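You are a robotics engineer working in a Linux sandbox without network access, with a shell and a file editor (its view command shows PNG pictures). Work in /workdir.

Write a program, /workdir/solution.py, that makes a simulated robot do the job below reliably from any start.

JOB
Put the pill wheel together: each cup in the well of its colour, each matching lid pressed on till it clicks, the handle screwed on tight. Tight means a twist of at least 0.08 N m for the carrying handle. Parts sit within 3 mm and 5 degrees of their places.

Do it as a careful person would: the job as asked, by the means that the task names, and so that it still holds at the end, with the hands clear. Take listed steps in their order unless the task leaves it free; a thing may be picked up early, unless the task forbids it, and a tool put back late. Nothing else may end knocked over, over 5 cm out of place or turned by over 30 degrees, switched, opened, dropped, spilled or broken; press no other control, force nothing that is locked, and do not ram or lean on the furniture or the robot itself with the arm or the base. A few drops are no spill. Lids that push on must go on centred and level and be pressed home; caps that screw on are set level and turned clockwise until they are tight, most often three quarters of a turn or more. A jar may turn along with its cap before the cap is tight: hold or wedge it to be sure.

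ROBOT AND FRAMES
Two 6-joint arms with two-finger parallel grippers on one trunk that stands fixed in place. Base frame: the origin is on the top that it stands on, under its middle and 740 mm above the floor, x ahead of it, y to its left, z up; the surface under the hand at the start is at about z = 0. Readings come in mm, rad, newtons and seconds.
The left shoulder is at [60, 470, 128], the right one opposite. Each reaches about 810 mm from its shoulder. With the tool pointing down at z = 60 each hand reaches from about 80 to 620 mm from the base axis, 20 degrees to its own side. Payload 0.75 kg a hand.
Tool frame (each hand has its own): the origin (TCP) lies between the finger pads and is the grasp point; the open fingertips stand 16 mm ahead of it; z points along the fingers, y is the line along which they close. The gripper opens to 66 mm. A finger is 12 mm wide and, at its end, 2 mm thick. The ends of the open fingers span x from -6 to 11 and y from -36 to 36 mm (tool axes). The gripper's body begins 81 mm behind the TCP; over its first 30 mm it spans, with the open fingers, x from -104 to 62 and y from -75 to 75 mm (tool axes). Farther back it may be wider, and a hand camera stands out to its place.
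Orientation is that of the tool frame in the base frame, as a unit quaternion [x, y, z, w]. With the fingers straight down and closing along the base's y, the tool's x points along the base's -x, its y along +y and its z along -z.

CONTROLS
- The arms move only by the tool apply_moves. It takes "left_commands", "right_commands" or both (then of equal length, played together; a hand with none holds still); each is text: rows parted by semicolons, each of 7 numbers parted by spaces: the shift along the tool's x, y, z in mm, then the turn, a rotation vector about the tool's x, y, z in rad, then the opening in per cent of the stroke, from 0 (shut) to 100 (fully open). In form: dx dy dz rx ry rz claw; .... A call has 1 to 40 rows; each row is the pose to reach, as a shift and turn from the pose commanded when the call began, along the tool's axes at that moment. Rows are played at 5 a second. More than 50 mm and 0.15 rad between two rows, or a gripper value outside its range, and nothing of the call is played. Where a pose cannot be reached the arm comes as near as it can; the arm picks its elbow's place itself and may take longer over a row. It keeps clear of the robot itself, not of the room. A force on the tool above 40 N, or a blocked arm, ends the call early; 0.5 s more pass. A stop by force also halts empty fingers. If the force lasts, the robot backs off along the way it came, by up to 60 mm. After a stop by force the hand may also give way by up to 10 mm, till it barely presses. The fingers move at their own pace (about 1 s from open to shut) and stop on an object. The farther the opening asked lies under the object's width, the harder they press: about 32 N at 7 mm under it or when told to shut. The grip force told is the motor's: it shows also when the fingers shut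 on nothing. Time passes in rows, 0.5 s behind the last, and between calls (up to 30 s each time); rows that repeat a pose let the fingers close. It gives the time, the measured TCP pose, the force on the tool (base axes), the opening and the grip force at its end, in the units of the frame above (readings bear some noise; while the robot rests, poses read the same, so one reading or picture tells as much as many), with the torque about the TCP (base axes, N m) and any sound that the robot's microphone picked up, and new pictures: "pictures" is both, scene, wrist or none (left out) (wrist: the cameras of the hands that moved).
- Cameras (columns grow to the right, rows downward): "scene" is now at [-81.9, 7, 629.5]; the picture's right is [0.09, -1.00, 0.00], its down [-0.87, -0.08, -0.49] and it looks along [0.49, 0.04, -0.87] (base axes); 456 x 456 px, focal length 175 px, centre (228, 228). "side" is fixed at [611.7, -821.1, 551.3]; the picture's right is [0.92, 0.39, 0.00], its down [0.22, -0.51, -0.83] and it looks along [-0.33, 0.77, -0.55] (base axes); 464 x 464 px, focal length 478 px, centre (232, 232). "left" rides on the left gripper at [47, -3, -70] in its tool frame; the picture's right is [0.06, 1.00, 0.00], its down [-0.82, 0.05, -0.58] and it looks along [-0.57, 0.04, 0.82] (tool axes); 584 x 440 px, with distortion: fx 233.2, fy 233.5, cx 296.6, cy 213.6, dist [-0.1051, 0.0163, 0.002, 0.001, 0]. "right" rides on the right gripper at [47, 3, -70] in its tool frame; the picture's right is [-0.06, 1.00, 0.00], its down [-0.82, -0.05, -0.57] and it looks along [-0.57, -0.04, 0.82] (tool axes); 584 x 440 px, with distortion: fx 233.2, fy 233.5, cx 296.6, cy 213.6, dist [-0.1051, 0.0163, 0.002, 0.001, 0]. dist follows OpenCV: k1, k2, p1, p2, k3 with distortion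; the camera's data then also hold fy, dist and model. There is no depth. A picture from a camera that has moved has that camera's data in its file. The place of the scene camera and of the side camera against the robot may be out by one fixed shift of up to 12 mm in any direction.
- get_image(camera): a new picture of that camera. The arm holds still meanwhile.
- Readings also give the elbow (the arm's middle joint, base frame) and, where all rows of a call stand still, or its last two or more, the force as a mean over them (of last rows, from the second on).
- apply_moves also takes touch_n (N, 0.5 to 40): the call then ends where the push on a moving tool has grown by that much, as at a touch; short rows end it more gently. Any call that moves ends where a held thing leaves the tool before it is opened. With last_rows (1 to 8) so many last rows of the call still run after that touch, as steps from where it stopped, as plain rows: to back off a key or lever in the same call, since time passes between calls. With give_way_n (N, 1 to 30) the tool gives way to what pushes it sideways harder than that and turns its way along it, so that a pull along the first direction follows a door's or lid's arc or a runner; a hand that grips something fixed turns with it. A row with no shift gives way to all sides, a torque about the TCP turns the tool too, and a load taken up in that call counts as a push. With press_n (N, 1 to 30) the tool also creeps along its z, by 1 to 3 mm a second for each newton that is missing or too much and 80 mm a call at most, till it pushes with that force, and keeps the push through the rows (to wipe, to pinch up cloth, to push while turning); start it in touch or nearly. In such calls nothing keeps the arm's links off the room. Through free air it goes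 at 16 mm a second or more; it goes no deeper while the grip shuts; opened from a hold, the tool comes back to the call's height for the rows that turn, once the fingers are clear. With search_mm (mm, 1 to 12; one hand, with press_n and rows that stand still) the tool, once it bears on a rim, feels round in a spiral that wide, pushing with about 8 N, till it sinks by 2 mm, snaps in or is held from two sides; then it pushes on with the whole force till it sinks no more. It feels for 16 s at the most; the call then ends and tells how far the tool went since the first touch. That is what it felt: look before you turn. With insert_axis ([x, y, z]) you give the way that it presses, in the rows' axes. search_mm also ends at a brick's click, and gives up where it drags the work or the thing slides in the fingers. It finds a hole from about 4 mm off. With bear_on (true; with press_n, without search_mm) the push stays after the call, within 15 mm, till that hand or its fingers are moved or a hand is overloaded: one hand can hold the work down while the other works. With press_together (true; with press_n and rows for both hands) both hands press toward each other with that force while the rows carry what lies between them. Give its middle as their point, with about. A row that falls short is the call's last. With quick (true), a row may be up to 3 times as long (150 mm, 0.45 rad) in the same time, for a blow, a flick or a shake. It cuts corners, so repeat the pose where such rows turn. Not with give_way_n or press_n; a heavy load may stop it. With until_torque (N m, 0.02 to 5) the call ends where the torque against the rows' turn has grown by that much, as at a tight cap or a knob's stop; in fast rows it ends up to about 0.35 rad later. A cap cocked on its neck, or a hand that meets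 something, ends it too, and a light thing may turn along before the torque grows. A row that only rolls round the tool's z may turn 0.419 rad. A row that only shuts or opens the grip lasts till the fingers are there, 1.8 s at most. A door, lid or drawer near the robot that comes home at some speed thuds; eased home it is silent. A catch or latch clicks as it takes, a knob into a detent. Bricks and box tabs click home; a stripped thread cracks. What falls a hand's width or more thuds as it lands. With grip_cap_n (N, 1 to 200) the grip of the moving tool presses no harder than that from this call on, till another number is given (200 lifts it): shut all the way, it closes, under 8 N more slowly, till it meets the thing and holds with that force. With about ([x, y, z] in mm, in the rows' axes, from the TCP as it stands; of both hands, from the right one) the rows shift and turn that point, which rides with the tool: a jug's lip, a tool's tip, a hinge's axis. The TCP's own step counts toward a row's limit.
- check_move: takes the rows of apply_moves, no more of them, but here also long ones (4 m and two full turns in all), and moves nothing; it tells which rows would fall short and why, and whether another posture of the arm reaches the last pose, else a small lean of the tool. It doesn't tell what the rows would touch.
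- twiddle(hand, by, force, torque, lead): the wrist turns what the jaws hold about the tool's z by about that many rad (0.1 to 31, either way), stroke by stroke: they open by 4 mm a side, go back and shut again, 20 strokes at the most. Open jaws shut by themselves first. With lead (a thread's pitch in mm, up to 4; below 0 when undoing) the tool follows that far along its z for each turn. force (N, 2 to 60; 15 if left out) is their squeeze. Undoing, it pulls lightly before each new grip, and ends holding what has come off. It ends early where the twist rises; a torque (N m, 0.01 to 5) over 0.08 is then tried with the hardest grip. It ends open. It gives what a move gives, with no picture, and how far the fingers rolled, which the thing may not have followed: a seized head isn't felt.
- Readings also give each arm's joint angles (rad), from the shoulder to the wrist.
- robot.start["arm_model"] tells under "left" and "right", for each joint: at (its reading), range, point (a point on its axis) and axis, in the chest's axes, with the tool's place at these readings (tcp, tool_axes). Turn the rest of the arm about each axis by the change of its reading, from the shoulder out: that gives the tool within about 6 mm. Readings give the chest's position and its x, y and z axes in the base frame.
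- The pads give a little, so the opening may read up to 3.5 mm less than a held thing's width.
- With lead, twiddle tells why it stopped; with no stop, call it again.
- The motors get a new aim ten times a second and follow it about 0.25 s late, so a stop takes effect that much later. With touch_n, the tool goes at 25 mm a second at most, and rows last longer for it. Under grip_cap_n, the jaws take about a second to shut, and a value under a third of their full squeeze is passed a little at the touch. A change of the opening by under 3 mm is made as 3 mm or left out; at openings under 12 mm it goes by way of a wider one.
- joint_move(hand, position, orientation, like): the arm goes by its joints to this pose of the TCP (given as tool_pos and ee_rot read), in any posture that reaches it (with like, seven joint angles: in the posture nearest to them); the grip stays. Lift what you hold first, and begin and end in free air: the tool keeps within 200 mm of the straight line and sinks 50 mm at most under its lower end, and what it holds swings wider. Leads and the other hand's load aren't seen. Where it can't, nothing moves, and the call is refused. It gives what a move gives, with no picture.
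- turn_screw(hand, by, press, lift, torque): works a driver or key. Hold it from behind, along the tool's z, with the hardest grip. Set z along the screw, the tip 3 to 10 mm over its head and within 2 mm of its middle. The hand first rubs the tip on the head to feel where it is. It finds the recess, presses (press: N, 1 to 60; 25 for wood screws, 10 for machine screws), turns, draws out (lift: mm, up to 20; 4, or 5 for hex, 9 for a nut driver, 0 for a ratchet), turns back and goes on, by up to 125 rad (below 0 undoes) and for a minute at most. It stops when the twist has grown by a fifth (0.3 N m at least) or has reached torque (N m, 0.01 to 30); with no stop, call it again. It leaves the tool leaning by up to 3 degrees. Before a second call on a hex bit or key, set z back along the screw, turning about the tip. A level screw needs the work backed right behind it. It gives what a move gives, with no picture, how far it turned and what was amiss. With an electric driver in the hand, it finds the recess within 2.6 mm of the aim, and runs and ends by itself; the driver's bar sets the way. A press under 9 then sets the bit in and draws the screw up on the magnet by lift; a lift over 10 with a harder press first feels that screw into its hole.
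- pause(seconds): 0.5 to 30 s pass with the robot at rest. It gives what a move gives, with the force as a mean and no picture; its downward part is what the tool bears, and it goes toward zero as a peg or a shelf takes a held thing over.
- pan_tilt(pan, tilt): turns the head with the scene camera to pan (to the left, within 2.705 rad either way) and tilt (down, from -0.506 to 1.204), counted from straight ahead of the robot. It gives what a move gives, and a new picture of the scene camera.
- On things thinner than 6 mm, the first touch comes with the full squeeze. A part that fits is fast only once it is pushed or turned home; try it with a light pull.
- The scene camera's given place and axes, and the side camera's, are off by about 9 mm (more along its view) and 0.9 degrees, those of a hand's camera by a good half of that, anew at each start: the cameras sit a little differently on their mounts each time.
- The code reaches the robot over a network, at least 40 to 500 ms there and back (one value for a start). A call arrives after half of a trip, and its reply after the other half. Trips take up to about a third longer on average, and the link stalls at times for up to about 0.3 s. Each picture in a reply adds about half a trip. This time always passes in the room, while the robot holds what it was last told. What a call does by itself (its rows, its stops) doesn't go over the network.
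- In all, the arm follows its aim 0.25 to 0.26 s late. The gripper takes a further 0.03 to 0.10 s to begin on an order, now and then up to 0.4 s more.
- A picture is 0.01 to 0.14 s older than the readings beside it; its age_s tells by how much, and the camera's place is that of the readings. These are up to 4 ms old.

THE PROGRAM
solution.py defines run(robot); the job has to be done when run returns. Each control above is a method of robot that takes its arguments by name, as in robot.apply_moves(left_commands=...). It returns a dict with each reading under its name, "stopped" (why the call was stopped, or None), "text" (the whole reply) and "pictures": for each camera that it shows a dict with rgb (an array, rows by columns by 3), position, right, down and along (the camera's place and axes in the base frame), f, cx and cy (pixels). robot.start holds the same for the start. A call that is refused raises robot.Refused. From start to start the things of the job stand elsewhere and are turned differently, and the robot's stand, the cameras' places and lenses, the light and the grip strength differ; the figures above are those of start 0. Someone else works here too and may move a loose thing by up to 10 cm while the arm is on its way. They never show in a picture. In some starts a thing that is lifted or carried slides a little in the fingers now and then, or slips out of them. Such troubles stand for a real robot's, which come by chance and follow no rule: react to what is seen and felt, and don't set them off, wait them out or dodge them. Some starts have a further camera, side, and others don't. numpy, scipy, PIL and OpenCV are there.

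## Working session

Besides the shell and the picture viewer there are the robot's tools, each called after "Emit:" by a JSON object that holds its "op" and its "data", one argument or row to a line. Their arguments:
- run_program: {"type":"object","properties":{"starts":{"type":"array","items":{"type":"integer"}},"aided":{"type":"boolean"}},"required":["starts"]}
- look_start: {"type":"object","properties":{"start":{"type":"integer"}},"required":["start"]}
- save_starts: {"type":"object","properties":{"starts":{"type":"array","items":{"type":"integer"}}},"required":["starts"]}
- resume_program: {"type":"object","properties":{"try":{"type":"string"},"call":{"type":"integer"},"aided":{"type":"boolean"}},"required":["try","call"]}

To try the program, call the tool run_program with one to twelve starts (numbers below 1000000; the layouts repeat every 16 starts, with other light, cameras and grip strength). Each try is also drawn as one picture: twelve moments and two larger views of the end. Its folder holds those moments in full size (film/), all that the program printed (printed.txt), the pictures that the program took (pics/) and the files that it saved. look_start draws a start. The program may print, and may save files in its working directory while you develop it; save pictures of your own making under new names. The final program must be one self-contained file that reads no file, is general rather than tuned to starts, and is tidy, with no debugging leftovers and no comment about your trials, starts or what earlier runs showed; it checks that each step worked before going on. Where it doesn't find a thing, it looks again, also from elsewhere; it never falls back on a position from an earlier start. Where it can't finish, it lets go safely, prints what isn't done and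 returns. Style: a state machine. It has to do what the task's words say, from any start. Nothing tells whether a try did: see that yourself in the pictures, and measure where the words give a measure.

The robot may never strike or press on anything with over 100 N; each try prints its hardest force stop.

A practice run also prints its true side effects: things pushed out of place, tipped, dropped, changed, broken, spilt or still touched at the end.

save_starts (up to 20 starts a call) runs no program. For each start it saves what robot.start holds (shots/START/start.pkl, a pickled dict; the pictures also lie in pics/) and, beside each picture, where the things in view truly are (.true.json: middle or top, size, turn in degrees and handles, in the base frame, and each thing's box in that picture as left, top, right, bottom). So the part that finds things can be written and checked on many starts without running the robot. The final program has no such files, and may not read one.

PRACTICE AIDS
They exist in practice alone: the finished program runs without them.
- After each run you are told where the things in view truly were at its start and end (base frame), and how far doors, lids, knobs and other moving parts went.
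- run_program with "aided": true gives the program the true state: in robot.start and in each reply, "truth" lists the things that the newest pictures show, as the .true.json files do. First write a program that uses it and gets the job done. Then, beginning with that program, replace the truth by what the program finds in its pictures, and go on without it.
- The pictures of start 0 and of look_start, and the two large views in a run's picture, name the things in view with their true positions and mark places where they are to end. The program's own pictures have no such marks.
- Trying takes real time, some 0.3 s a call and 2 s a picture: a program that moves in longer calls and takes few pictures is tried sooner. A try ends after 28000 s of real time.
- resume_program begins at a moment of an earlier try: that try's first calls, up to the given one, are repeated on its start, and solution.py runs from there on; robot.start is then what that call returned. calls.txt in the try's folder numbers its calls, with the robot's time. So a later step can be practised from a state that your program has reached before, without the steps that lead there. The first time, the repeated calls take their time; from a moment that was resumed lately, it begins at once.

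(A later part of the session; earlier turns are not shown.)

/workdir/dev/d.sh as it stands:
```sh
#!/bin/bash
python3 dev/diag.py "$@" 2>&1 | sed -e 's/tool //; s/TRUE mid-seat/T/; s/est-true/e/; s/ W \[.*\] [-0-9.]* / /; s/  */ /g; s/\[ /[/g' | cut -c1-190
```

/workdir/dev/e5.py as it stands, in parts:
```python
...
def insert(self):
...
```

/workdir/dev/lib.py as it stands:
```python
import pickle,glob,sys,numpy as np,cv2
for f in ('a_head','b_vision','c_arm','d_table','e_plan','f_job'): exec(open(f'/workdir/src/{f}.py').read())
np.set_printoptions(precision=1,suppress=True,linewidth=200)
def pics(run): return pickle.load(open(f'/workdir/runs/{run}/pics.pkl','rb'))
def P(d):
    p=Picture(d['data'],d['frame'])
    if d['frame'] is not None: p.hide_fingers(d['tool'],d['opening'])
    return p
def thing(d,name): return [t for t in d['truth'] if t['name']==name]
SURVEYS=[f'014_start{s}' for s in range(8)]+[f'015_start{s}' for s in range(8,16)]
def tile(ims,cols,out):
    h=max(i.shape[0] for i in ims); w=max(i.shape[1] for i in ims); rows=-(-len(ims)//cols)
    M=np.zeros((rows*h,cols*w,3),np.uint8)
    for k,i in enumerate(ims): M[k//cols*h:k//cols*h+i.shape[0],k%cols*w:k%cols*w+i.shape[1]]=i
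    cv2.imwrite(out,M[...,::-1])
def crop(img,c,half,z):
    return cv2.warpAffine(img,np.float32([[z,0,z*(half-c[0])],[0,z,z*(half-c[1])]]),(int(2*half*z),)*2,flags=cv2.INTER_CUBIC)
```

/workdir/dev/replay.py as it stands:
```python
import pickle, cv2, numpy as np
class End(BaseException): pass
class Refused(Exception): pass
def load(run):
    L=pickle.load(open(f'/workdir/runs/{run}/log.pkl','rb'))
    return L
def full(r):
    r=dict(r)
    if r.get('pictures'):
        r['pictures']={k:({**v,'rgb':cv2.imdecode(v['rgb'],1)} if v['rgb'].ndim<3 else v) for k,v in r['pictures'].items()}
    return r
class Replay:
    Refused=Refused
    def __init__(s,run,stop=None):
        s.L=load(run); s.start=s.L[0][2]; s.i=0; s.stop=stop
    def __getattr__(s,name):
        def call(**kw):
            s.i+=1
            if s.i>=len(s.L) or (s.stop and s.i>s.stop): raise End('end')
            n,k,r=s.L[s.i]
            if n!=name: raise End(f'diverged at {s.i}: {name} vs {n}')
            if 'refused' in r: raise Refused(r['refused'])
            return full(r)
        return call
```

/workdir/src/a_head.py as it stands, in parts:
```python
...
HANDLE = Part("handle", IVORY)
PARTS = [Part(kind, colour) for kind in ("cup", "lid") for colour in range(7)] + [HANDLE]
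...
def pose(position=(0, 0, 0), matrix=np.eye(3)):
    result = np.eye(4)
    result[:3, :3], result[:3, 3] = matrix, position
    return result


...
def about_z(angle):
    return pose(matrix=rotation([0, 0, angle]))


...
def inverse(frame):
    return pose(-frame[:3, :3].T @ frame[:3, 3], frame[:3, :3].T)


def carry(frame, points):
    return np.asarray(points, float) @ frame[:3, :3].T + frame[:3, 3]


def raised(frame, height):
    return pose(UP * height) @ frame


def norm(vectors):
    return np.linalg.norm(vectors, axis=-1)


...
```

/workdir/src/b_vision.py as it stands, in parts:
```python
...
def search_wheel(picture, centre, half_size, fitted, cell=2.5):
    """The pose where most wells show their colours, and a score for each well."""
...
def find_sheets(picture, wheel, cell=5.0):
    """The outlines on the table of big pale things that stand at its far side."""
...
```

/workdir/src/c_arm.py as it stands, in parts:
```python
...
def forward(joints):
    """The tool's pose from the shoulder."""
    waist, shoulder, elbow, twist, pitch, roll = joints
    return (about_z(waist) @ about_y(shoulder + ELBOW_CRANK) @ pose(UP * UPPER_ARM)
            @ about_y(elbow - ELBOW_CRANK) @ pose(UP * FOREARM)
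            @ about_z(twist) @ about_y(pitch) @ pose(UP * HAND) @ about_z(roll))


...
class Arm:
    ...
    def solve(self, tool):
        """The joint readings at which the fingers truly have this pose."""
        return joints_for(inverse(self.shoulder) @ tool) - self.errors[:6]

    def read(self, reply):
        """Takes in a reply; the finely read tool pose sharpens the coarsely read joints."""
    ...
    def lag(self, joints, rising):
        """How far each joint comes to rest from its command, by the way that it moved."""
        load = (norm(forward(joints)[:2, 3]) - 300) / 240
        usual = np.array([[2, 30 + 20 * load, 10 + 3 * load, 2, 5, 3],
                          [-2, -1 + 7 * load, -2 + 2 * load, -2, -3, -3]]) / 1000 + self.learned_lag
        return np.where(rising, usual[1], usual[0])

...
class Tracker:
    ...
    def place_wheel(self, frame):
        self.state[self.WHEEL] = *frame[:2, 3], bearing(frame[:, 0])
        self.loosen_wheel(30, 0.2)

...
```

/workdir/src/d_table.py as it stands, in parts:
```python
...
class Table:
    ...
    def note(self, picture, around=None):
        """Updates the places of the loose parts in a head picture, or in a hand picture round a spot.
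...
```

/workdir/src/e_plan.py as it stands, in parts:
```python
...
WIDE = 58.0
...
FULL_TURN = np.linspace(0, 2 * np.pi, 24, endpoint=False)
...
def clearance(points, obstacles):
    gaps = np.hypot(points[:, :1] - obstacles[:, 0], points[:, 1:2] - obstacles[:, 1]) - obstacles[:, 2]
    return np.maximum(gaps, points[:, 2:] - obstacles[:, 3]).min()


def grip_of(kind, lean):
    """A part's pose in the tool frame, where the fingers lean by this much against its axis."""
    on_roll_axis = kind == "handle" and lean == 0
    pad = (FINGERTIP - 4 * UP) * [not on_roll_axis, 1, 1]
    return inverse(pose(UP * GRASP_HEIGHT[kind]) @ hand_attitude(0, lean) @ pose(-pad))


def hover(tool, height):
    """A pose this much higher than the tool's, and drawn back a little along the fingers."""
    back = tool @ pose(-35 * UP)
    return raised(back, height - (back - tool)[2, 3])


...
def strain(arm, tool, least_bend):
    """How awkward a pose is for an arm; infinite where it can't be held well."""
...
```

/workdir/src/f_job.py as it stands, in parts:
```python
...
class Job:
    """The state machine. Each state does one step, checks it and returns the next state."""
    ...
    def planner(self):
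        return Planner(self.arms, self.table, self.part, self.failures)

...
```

```bash
cd /workdir && cat > dev/scr.py <<'EOF'
import sys; sys.path.insert(0,'dev')
from replay import *
run=sys.argv[1]; L=load(run); T=[l.split() for l in open(f'runs/{run}/trace.txt')]
st={int(t[0]):t for t in T}; first=min(int(t[0]) for t in T if t[2]=='screw'); cur=None; out=''
for i in range(first,len(L)):
    n,k,r=L[i]
    if i in st:
        cur=st[i]; out+='\n%d %s %s:'%(i,cur[2],cur[-1]) if cur[2] in('screw','tighten') else ''
    if cur[2] in ('screw','tighten') and 'truth' in r:
        h=cur[-1]; H=[t for t in r['truth'] if 'handle' in t['name']]; W=[t for t in r['truth'] if 'wheel' in t['name']]
        s=' %.2f'%r[h+'_torque'][2]
        if i in st or i+1 in st or cur[2]=='screw': s+='(y%d z%d w%d F%.0f q%.2f%s)'%(H[0]['yaw'],H[0]['centre'][2],W[0]['yaw'],r[h+'_contact_force'][2],r[h+'_joint angles'][6],' STOP' if r['stopped'] else '')
        out+=s
print(out)
EOF
python3 dev/scr.py 017_start1; python3 dev/scr.py 017_start5; python3 dev/scr.py 017_start6; dev/d.sh 017_start4 405 432 | grep -v "r2 \|r24"
```

```text
343 screw right: -0.02(y134 z52 w-5 F4 q1.33 STOP)
344 tighten right: 0.01(y134 z52 w-5 F8 q1.33) 0.03 0.03 0.03 0.03 0.03 0.03 0.01 0.04 0.07 0.00 0.04 0.02 0.04 0.05 0.03 -0.04 0.00 0.02 0.03 0.06 0.04 0.05 0.07 0.00 0.02 0.03 0.00 0.05 0.00(y101 z52 w-5 F9 q1.91)
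383 screw right: -0.03(y50 z52 w-5 F2 q-1.86 STOP)
384 tighten right: 0.01(y50 z52 w-5 F11 q-1.87) 0.05 0.05 0.06 0.05 0.05 0.03 0.03 0.06 0.05 0.07 0.02 0.01 0.03 0.04 0.05 0.05 0.07 -0.01 0.04 0.02 0.04 0.03 0.04 0.04 0.05 0.05 0.06 0.05 0.03(y15 z52 w-5 F4 q-1.29)
422 screw right: -0.05(y-70 z52 w-5 F4 q-1.27 STOP)
423 tighten right: 0.05(y-70 z52 w-5 F10 q-1.28) 0.05 0.05 0.01 -0.01 0.03 0.02 0.00 0.05 0.05 0.04 0.05 0.01 0.03 0.06 0.02 0.04 0.03 0.06 0.05 0.06 0.03 0.03 0.06 0.04 0.04 0.04 0.05 0.07 0.01(y-104 z51 w-5 F13 q-0.70)
461 screw right: -0.05(y-180 z51 w-5 F6 q-1.44 STOP)
462 tighten right: 0.01(y-180 z51 w-5 F9 q-1.44) 0.02 0.06 0.06 0.05 0.01 0.06 0.02 0.06 0.04 0.06 0.06 0.04 0.04 0.03 0.02 0.06 0.04 0.07 0.05 0.04 0.03 0.03 0.02 0.03 0.04 0.06 0.05 0.06 0.01(y145 z51 w-5 F3 q-0.86)
500 screw right: -0.02(y93 z51 w-5 F6 q-1.85 STOP)
501 tighten right: 0.00(y93 z51 w-5 F9 q-1.85) 0.05 0.03 0.06 0.05 0.05 0.01 0.05 0.06 0.05 0.02 0.06 0.03 0.05 0.02 0.00 0.04 0.04 0.03 0.00 0.03 0.06 0.05 0.05 0.06 0.03 0.06 0.04 0.03 0.05(y61 z51 w-5 F3 q-1.28)
539 screw right: -0.03(y-93 z50 w-5 F1 q-0.07 STOP)
540 tighten right: -0.01(y-92 z50 w-5 F5 q-0.07) 0.01 0.01 0.05 0.02 0.04 0.05 0.04 0.04 0.04 0.02 0.05 0.02 0.01 0.06 0.02 0.02 0.00 0.03 0.04 0.03 0.05 0.07 0.07 0.00 0.03 0.01 0.03 0.03 0.03(y-125 z50 w-5 F4 q0.51)
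578 screw right: -0.05(y157 z50 w-5 F5 q-1.41 STOP)
579 tighten right: 0.00(y158 z50 w-5 F7 q-1.41) 0.04 0.04 0.06 0.06 0.05 0.04 0.08 0.05 0.02 0.03 0.01 0.01 0.03 0.04 0.00 0.01 0.06 0.06 -0.04 0.06 -0.02 0.01 0.05 0.03 -0.02 0.00 -0.03 0.04 0.04(y124 z50 w-5 F9 q-0.83)
617 screw right: -0.05(y48 z49 w-5 F3 q-1.42 STOP)
618 tighten right: -0.01(y48 z49 w-5 F7 q-1.42) 0.02 -0.01 0.07 0.04 0.00 0.04 0.04 0.06 -0.01 0.05 0.03 -0.02 0.01 0.02 0.00 0.02 0.02 0.03 0.01 -0.01 0.04 0.04 0.01 0.04 -0.03 0.00 0.04 0.05 -0.01(y16 z49 w-5 F10 q-0.85)
656 screw right: -0.10(y-35 z49 w-5 F7 q-1.87 STOP)
657 tighten right: -0.04(y-35 z49 w-5 F10 q-1.88) 0.07 0.12 0.15 0.10 0.15 0.15 0.12 0.16 0.17 0.14 0.16 0.21 0.17 0.18 0.18 0.15 0.46 -0.07 0.00 0.01(y-52 z49 w-5 F-2 q-1.58)

339 screw left: 0.05(y-23 z52 w-90 F-6 q-0.36) 0.02(y-165 z52 w-91 F7 q-2.84)
349 screw left: -0.06(y155 z52 w-91 F5 q2.07 STOP)
350 tighten left: 0.00(y155 z52 w-91 F10 q2.07) 0.04 0.06 0.01 0.02 0.05 0.00 0.03 -0.01 0.04 0.03 0.02 0.01 0.02 0.01 -0.01 0.02 0.04 0.01 0.00 0.05 0.05 0.00 0.03 0.00 0.03 0.04 -0.03 0.03 -0.02(y122 z51 w-91 F8 q1.49)
388 screw left: -0.07(y55 z51 w-91 F4 q1.60 STOP)
389 tighten left: -0.04(y55 z51 w-91 F9 q1.60) 0.02 0.02 0.05 0.04 0.02 0.01 0.01 0.05 0.01 -0.01 -0.01 0.03 0.03 0.03 0.01 0.01 0.00 0.01 -0.02 -0.01 0.01 0.01 0.02 0.01 0.05 0.02 0.05 0.01 0.03(y22 z51 w-91 F9 q1.03)
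427 screw left: -0.06(y-88 z51 w-91 F5 q0.85 STOP)
428 tighten left: -0.09(y-88 z51 w-91 F9 q0.85) 0.02 0.07 0.02 0.01 0.03 0.02 0.07 0.03 -0.01 0.04 0.02 0.00 -0.01 0.03 0.03 0.04 0.00 0.01 0.06 0.04 0.04 0.03 0.04 0.03 0.02 0.02 0.00 0.06 0.01(y-121 z51 w-91 F10 q0.28)
466 screw left: -0.03(y-174 z50 w-91 F6 q1.84 STOP)
467 tighten left: -0.04(y-174 z50 w-91 F10 q1.84) 0.05 0.01 0.05 -0.01 0.02 0.04 0.05 0.03 0.01 0.02 0.04 0.04 0.02 0.03 0.00 0.02 0.00 0.02 0.02 0.05 0.06 0.07 0.03 0.03 -0.02 0.04 0.00 -0.01 0.00(y153 z50 w-91 F10 q1.26)
505 screw left: 0.01(y-31 z50 w-91 F2 q-0.42) 0.02(y-169 z49 w-91 F2 q-2.83)
515 screw left: -0.05(y178 z49 w-91 F7 q2.53 STOP)
516 tighten left: -0.05(y179 z49 w-91 F10 q2.53) 0.03 0.08 0.10 0.10 0.12 0.13 0.12 0.13 0.12 0.10 0.16 0.17 0.17 0.15 0.14 0.18 0.13 0.20 0.16 0.28 -0.06 -0.01 0.02(y160 z49 w-91 F-3 q2.19)

373 screw left: 0.10(y-70 z52 w175 F6 q-1.88) 0.05(y-130 z52 w175 F6 q-2.84)
383 screw left: 0.02(y48 z51 w175 F3 q-0.44) 0.04(y-88 z51 w173 F0 q-2.85)
393 screw left: 0.04(y89 z50 w173 F4 q-0.46) 0.03(y-50 z50 w173 F4 q-2.86)
403 screw left: -0.07(y127 z49 w173 F2 q-0.45 STOP)
404 tighten left: -0.10(y127 z49 w173 F11 q-0.44) 0.09 0.10 0.12 0.11 0.14 0.13 0.13 0.15 0.16 0.17 0.14 0.15 0.19 0.21 0.33 -0.06 -0.02 0.01(y112 z49 w173 F-2 q-0.70)
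405 r n 4 [439.3 -239.0 27.7] F [-1.7 -0.3 12.8] op 30.8 off [1.9 0.8 -1.1] tilt [57.3 0.2] T [154.0 -203.0 -33.0] e [0.9 -1.1 -0.6] tt 89 
406 r n 4 [439.5 -239.1 27.6] F [-1.1 -1.1 -0.5] op 44.8 off [2.0 0.5 -1.3] tilt [57.3 0.3] T [153.0 -201.0 -33.0] e [2.0 -3.3 -0.7] tt 89 
407 r n 8 [428.5 -239.2 97.7] F [-0.9 -0.8 -3.3] op 44.8 
== approach handle
408 r n 5 [441.0 -239.5 91.0] F [-3.2 -2.7 -2.0] op 57.8 
== grasp handle
409 r n 3 [443.9 -237.0 72.4] F [1.8 -0.1 1.6] op 57.8 
410 r n 3 [443.2 -235.5 60.3] F [0.3 -0.8 1.9] op 57.8 
 fit part r14 sup 0.91 n 119 step [0.2 -0.3 0.2] [-0.4 0.2 -0.0]
411 r n 8 [442.9 -236.7 28.1] F [0.2 0.9 1.9] op 57.8 
 fit part r14 sup 0.87 n 136 step [-0.0 -0.1 0.1] [0.0 0.2 0.0]
412 r n 4 [443.4 -237.3 27.9] F [-1.1 -0.1 3.8] op 30.0 
 fit part r4 sup 0.88 n 112 step [-1.2 1.0 0.0] [0.8 0.9 -0.0]
== lift handle
413 r n 6 [442.9 -236.9 96.7] F [-0.3 -0.5 -2.3] op 30.0 off [-0.6 -0.4 69.1] tilt [57.3 -0.3] T [153.0 -200.0 35.0] e [1.4 -1.7 1.3] tt 89 
 fit part r4 sup 0.87 n 111 step [0.2 -0.0 0.0] [0.1 0.3 -0.0]
== set_down handle
414 r n 5 [409.3 -232.6 97.9] F [3.5 3.1 -1.1] op 30.0 off [-0.7 -0.6 68.9] tilt [55.4 14.7] T [121.0 -205.0 36.0] e [1.3 -0.7 0.1] tt 87 
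415 r n11 [410.0 -231.8 39.3] F [0.2 0.1 1.3] op 30.0 off [0.1 -0.1 9.7] tilt [55.3 14.9] T [122.0 -204.0 -23.0] e [1.1 -1.0 0.2] tt 87 
416 r n 4 [410.1 -231.7 32.3] F [-1.0 -1.1 1.0] op 30.0 off [0.1 0.1 3.2] tilt [55.3 14.9] T [122.0 -204.0 -30.0] e [1.1 -0.9 0.4] tt 87 
417 r n 3 [409.5 -231.0 30.5] F [-0.7 -0.7 1.2] op 30.0 off [-0.5 0.6 1.6] tilt [55.3 15.0] T [121.0 -203.0 -32.0] e [1.4 -1.2 0.7] tt 88 
418 r n 3 [409.8 -231.4 29.3] F [0.6 -0.1 3.3] op 30.0 off [-0.1 0.3 0.2] tilt [55.3 15.0] T [121.0 -204.0 -33.0] e [1.9 -0.5 0.4] tt 88 
419 r n 4 [410.7 -231.3 27.8] F [-3.1 1.5 14.4] op 30.0 off [0.7 1.0 -1.7] tilt [55.4 14.6] T [122.0 -203.0 -33.0] e [1.7 -1.2 -1.3] tt 90 
420 r n 4 [411.0 -231.6 27.8] F [-0.7 -0.4 -0.3] op 44.1 off [1.0 0.7 -1.8] tilt [55.4 14.6] T [122.0 -203.0 -33.0] e [2.0 -1.5 -1.3] tt 89 
421 r n 8 [410.3 -232.2 98.9] F [0.1 0.3 -1.9] op 44.1 
== approach handle
422 r n35 [429.2 -227.8 90.0] F [-6.3 -3.3 0.4] op 58.1 
== grasp handle
423 r n 3 [396.9 -235.2 69.9] F [5.5 3.1 0.1] op 58.1 
424 r n 3 [397.0 -235.0 59.1] F [0.9 1.8 1.8] op 58.1 
 fit part r14 sup 0.27 n 24 step [3.8 0.6 -3.0] [0.1 -0.1 -0.0]
== back_off handle
425 r n 4 [396.6 -234.7 58.3] F [-1.2 -0.1 1.1] op 58.1 
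426 r n 6 [414.8 -230.0 92.7] F [-6.3 -3.7 -0.8] op 58.1 
== survey handle
427 r n38 [354.1 -469.0 259.2] F [2.4 0.2 2.8] op 58.1 
== approach handle
429 r n12 [424.2 -236.9 91.2] F [-4.2 -3.5 -0.3] op 58.1 
430 r n37 [431.4 -226.3 90.4] F [-4.0 -1.9 0.2] op 58.1 
 fit part r14 sup 0.96 n 77 step [0.5 -1.5 -1.5] [-1.0 -0.4 -0.0]
== grasp handle
431 r n 3 [410.4 -232.3 71.0] F [6.1 4.1 0.0] op 58.1 
432 r n 3 [410.1 -231.0 61.0] F [0.6 1.3 2.1] op 58.1 
 fit part r14 sup 0.92 n 86 step [0.1 -0.1 0.0] [-0.0 -0.0 -0.0]
End('end')
```

```bash
cd /workdir && cat > dev/t6.py <<'EOF'
exec(open('dev/lib.py').read())
sys.path.insert(0,'dev'); from replay import *
runs=['016_start0']+[f'017_start{s}' for s in range(1,7)]
for r in runs:
    X=np.array([(norm(forward(d['j'])[:2,3]),d['F'][2]) for d in pickle.load(open(f'runs/{r}/lag.pkl','rb')) if d['free'] and forward(d['j'])[2,3]<forward(d['prev'])[2,3]-2 and d['pace']<16])
    print(r,' | '.join('%d: %s'%(a,np.percentile(X[(X[:,0]>=a)&(X[:,0]<b),1],[10,50,90,100])) for a,b in ((100,300),(300,450),(450,750)) if ((X[:,0]>=a)&(X[:,0]<b)).any()))
r='015_start15'
D=pics(r); d=[d for d in D if d['cam']=='scene'][0]; p=P(d); job=Job(Replay(r))
W,sc=search_wheel(p,(290,0),260,set()); tw=np.array(thing(d,'pill wheel')[0]['centre'],float)
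sh=pose(np.r_[tw[:2]-W[:2,3],0]); p.frame=sh@p.frame; job.tracker.place_wheel(sh@W); tb=job.table; tb.sheets=find_sheets(p,sh@W); tb.note(p)
f=tb.loose[HANDLE]; print(f, thing(d,'carrying handle'))
tb.fitted=set(PARTS[:14]); tb.loose={HANDLE:f}; job.part=HANDLE; pl=job.planner(); arm=job.arms[1]
np.set_printoptions(precision=2)
for lean in (0.87,1.05,1.25,1.57,1.87,-0.85,-1.25,-1.57,-1.87):
    g=grip_of('handle',lean); T=[f@about_z(s)@inverse(g) for s in FULL_TURN]; T=sorted(T,key=lambda t:t[2,2])[:3]
    for t in T:
        pts=carry(t,pl.hands[WIDE]); print(lean,t[:3,2],arm.solve(t),'strain %.1f %.1f %.1f'%(strain(arm,t,0.66),strain(arm,raised(t,70),0.47),strain(arm,hover(t,70),0.47)),'clear %.0f low %.1f'%(clearance(pts,pl.obstacles),pts[:,2].min()))
EOF
python3 dev/t6.py
```

```text
016_start0 100: [1.1 1.8 2.3 2.4] | 300: [1.1 1.4 2.  2.5] | 450: [-0.9  1.2  2.1 10. ]
017_start1 100: [1.6 1.9 2.4 2.4] | 300: [1.  1.6 2.1 2.6] | 450: [-0.2  1.6  2.1  3.4]
017_start2 100: [1.9 2.1 2.2 2.2] | 300: [-0.4  1.3  2.2  2.8] | 450: [-0.3  1.3  1.9  2.4]
017_start3 100: [1.3 2.  2.1 2.1] | 300: [0.7 1.6 2.1 2.5] | 450: [-0.3  1.4  1.9  2.8]
017_start4 100: [1.2 1.6 2.9 3.2] | 300: [0.5 1.8 2.3 3. ] | 450: [0.1 1.5 2.2 2.9]
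017_start5 100: [1.4 2.  2.5 2.7] | 300: [0.3 1.6 2.3 2.7] | 450: [-0.9  1.6  2.   2.5]
017_start6 100: [1.8 1.9 2.2 2.3] | 300: [0.2 1.6 2.4 2.8] | 450: [0.2 1.4 2.1 2.7]
[[  -0.     0.5   -0.9  254.5]
 [  -0.    -0.9   -0.5 -409.3]
 [  -1.     0.     0.    16.2]
 [   0.     0.     0.     1. ]] [{'name': 'carrying handle', 'centre': [213.0, -440.0, 16.0], 'size': [32.0, 32.0, 80.0], 'yaw': 29.0, 'tilt': 89, 'foot_top_z': [-1.0, 32.0]}]
0.87 [ 0.55  0.34 -0.76] [-1.21 -0.75  3.11  0.79  1.1   0.89] strain inf inf inf clear -64 low 9.7
0.87 [ 0.65  0.17 -0.74] [-1.83 -1.26  3.19  0.63  1.62  0.56] strain inf inf inf clear -63 low -1.4
0.87 [ 0.44  0.51 -0.74] [-1.12 -0.4   3.    0.8   1.05  0.97] strain inf 1.6 1.2 clear -61 low -1.4
1.05 [ 0.42  0.26 -0.87] [-0.62 -0.89  3.04  0.64  0.88  1.58] strain inf 1.3 1.2 clear -71 low 10.0
1.05 [ 0.54  0.07 -0.84] [ 0.39 -1.25  3.12 -0.21  0.72  3.03] strain inf inf 1.7 clear -63 low 2.0
1.05 [ 0.31  0.45 -0.84] [-0.81 -0.52  2.94  0.7   0.98  1.38] strain inf 1.4 1.2 clear -67 low 2.0
1.25 [ 0.27  0.17 -0.95] [-0.15 -0.8   2.95  0.3   0.77  2.24] strain inf 1.0 1.0 clear -70 low 10.7
1.25 [ 0.4  -0.04 -0.92] [ 0.57 -0.91  3.   -0.38  0.76 -2.93] strain inf inf inf clear -68 low 2.6
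1.25 [ 0.14  0.37 -0.92] [-0.49 -0.52  2.86  0.52  0.93  1.8 ] strain 1.3 1.1 1.0 clear -64 low 2.6
1.57 [ 0.  0. -1.] [ 0.17 -0.52  2.77  0.    0.88  2.76] strain 1.2 1.2 1.2 clear -50 low 12.2
1.57 [ 0.14 -0.22 -0.97] [ 0.59 -0.53  2.82 -0.34  0.9  -2.89] strain 1.7 inf inf clear -50 low 4.0
1.57 [-0.14  0.22 -0.97] [-0.14 -0.36  2.71  0.24  0.98  2.29] strain 1.0 1.0 1.0 clear -50 low 4.0
1.87 [-0.25 -0.15 -0.96] [ 0.29 -0.25  2.61 -0.09  1.07  2.93] strain inf inf inf clear -18 low 10.7
1.87 [-0.12 -0.37 -0.92] [ 0.56 -0.24  2.64 -0.28  1.07 -2.91] strain inf inf inf clear -18 low 2.6
1.87 [-0.38  0.06 -0.92] [ 0.05 -0.16  2.56  0.08  1.13  2.55] strain 1.1 1.1 1.1 clear -17 low 2.6
-0.85 [ 0.56  0.35 -0.75] [-1.17 -0.77  3.1   0.82  1.11 -2.22] strain inf inf 1.8 clear -68 low 9.5
-0.85 [ 0.66  0.18 -0.73] [-1.75 -1.3   3.19  0.67  1.62 -2.49] strain inf inf inf clear -60 low 1.4
-0.85 [ 0.46  0.51 -0.73] [-1.1  -0.41  3.    0.82  1.07 -2.16] strain inf 1.9 1.6 clear -63 low 1.4
-1.25 [ 0.27  0.17 -0.95] [-0.1  -0.77  2.93  0.29  0.75 -0.84] strain inf 0.2 0.3 clear -44 low 10.6
-1.25 [ 0.4  -0.04 -0.92] [ 0.58 -0.87  2.99 -0.39  0.74  0.24] strain inf 0.2 0.3 clear -62 low 2.5
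-1.25 [ 0.14  0.37 -0.92] [-0.45 -0.51  2.85  0.52  0.92 -1.31] strain 1.0 0.7 0.7 clear -37 low 2.5
-1.57 [ 0.  0. -1.] [ 0.19 -0.49  2.76  0.    0.87 -0.36] strain 0.0 0.0 0.0 clear -1 low 12.2
-1.57 [ 0.14 -0.22 -0.97] [ 0.58 -0.5   2.8  -0.34  0.88  0.26] strain 0.3 0.2 0.2 clear -1 low 4.0
-1.57 [-0.14  0.22 -0.97] [-0.12 -0.34  2.69  0.25  0.98 -0.83] strain 0.3 0.2 0.2 clear -1 low 4.0
-1.87 [-0.25 -0.15 -0.96] [ 0.3  -0.22  2.59 -0.09  1.06 -0.2 ] strain 0.0 0.0 0.0 clear 19 low 10.8
-1.87 [-0.12 -0.37 -0.92] [ 0.56 -0.21  2.62 -0.28  1.06  0.23] strain 0.2 0.2 0.2 clear 19 low 2.7
-1.87 [-0.38  0.06 -0.92] [ 0.07 -0.13  2.54  0.09  1.12 -0.58] strain 0.1 0.1 0.1 clear 19 low 2.7
```

```bash
cd /workdir && wc -l src/*.py && cat dev/build.sh && cat src/a_head.py
```

```text
  134 src/a_head.py
  423 src/b_vision.py
  252 src/c_arm.py
   91 src/d_table.py
  190 src/e_plan.py
  510 src/f_job.py
 1600 total
#!/bin/bash
# usage: build.sh [driver...]   (dev build with logger)
cd /workdir; cat src/[a-z]_*.py "$@" dev/logger.py > solution.py; python3 -m py_compile solution.py && wc -l solution.py
"""Puts the weekly pill wheel together: cups, then lids, then the carrying handle.

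The head camera maps the table and the hand cameras measure each part by fitting its outline.
Every sight of the wheel also refines a model of each arm's joint and camera errors.
Lengths are in mm, angles in rad, poses are 4 x 4 matrices in the base frame unless noted.
"""
from collections import Counter, namedtuple

import cv2
import numpy as np
from scipy.optimize import linear_sum_assignment
from scipy.spatial.transform import Rotation

COLOURS = ("red", "orange", "yellow", "green", "teal", "blue", "purple")
HUES = np.array([2.0, 21.0, 44.0, 110.0, 185.0, 227.0, 273.0])
HUE_SPREAD = np.array([12.0, 13.0, 15.0, 28.0, 20.0, 20.0, 22.0])
WHITE, IVORY, BLACK = -1, -2, -3  # the plate, the handle, the fingers

# The wheel; its frame has x toward the red well, and the colours follow clockwise.
PLATE_RADIUS, PLATE_TOP = 104.3, 9.0
RING_OUTER, RING_INNER, RING_TOP = 21.8, 18.75, 21.0
STUD_TOP = 21.0
LID_SEAT = 31.0
WELLS = np.array([[66.0 * np.cos(a), 66.0 * np.sin(a), PLATE_TOP]
                  for a in -2 * np.pi / 7 * np.arange(7)])

# Loose parts as (radius, height) profiles, each with its origin in the middle of its foot.
PROFILES = {
    "cup": ((17.4, 0.0), (18.0, 0.7), (18.0, 39.4), (17.5, 40.0)),
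    "lid": ((21.0, 0.0), (21.0, 12.4), (20.4, 13.0)),
    "handle": ((15.0, 0.0), (15.0, 4.0), (8.5, 14.0), (8.5, 54.0), (16.2, 60.0), (16.2, 76.0), (12.2, 80.0)),
}
HEIGHT = {kind: profile[-1][1] for kind, profile in PROFILES.items()}
RADIUS = {kind: max(r for r, _ in profile) for kind, profile in PROFILES.items()}

Part = namedtuple("Part", "kind colour")
HANDLE = Part("handle", IVORY)
PARTS = [Part(kind, colour) for kind in ("cup", "lid") for colour in range(7)] + [HANDLE]

# The gripper, in the tool frame. Finger points give y from the finger's inner face.
STROKE = 66.0
FINGERTIP = np.array([3.4, 0.0, 16.0])
FINGER_OUTLINE = np.array([[-16.7, 6.3, -66.0], [-26.0, 6.8, -51.0], [-1.5, 0.0, 16.0],
                           [8.4, 0.0, 16.0], [8.4, 1.7, 16.0], [15.65, 19.3, -22.0],
                           [29.0, 22.0, -46.0], [29.0, 70.0, -46.0], [-16.7, 70.0, -66.0]])

# The arms: waist, shoulder, elbow, forearm twist, wrist pitch, wrist roll.
UPPER_ARM, FOREARM, HAND, ELBOW_CRANK = 305.88, 300.03, 199.7, 0.196
REAL_JOINTS = [0, 1, 3, 4, 5, 6]
STIFFNESS = np.array([43.0, 265.0, 227.0, 10.0, 37.0, 10.0])  # N m per rad
SLIGHT_TURN = np.array([2.0, 5.0, 4.0, 5.0, 4.0, 5.0]) / 1000  # too little to reverse a joint for
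PARKED = np.array([0.0, -0.3, 1.8, 0.0, 1.5, 0.0])
ROBOT_BODY = ((0, 0, 55, 80), (-12, 0, 30, 200), (-35, 0, 32, 700),  # x, y, radius, height
              (60, 470, 105, 40), (60, 470, 72, 330), (60, -470, 105, 40), (60, -470, 72, 330))
UP = np.array([0.0, 0.0, 1.0])


# ---------------------------------------------------------------- geometry

def rotation(vector):
    return cv2.Rodrigues(np.asarray(vector, float))[0]


def turn_of(matrix):
    return Rotation.from_matrix(matrix[:3, :3]).as_rotvec()


def pose(position=(0, 0, 0), matrix=np.eye(3)):
    result = np.eye(4)
    result[:3, :3], result[:3, 3] = matrix, position
    return result


def about_y(angle):
    return pose(matrix=rotation([0, angle, 0]))


def about_z(angle):
    return pose(matrix=rotation([0, 0, angle]))


def nudge(step):
    """The pose for a shift and a rotation vector."""
    return pose(step[:3], rotation(step[3:]))


def step_of(frame):
    return np.r_[frame[:3, 3], turn_of(frame)]


def inverse(frame):
    return pose(-frame[:3, :3].T @ frame[:3, 3], frame[:3, :3].T)


def carry(frame, points):
    return np.asarray(points, float) @ frame[:3, :3].T + frame[:3, 3]


def raised(frame, height):
    return pose(UP * height) @ frame


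def norm(vectors):
    return np.linalg.norm(vectors, axis=-1)


def wrap(angle):
    return (angle + np.pi) % (2 * np.pi) - np.pi


def bearing(vector):
    return np.arctan2(vector[1], vector[0])


def circle(radius, height, at=(0, 0), count=48):
    angles = np.linspace(0, 2 * np.pi, count, endpoint=False)
    return np.c_[at[0] + radius * np.cos(angles), at[1] + radius * np.sin(angles),
                 np.full(count, height)]


def lathe(profile, at=(0, 0, 0)):
    return np.vstack([circle(r, z + at[2], at) for r, z in profile])


def derivative(function, size, delta=1e-4):
    """The Jacobian at zero of a function of a vector."""
    base = function(np.zeros(size))
    return np.stack([(function(d) - base) / delta for d in np.eye(size) * delta], axis=-1)


def spread(shift, height, tilt, spin):
    """A covariance for the pose of a round thing, in its own frame."""
    return np.diag(np.square([shift, shift, height, tilt, tilt, spin]))
```

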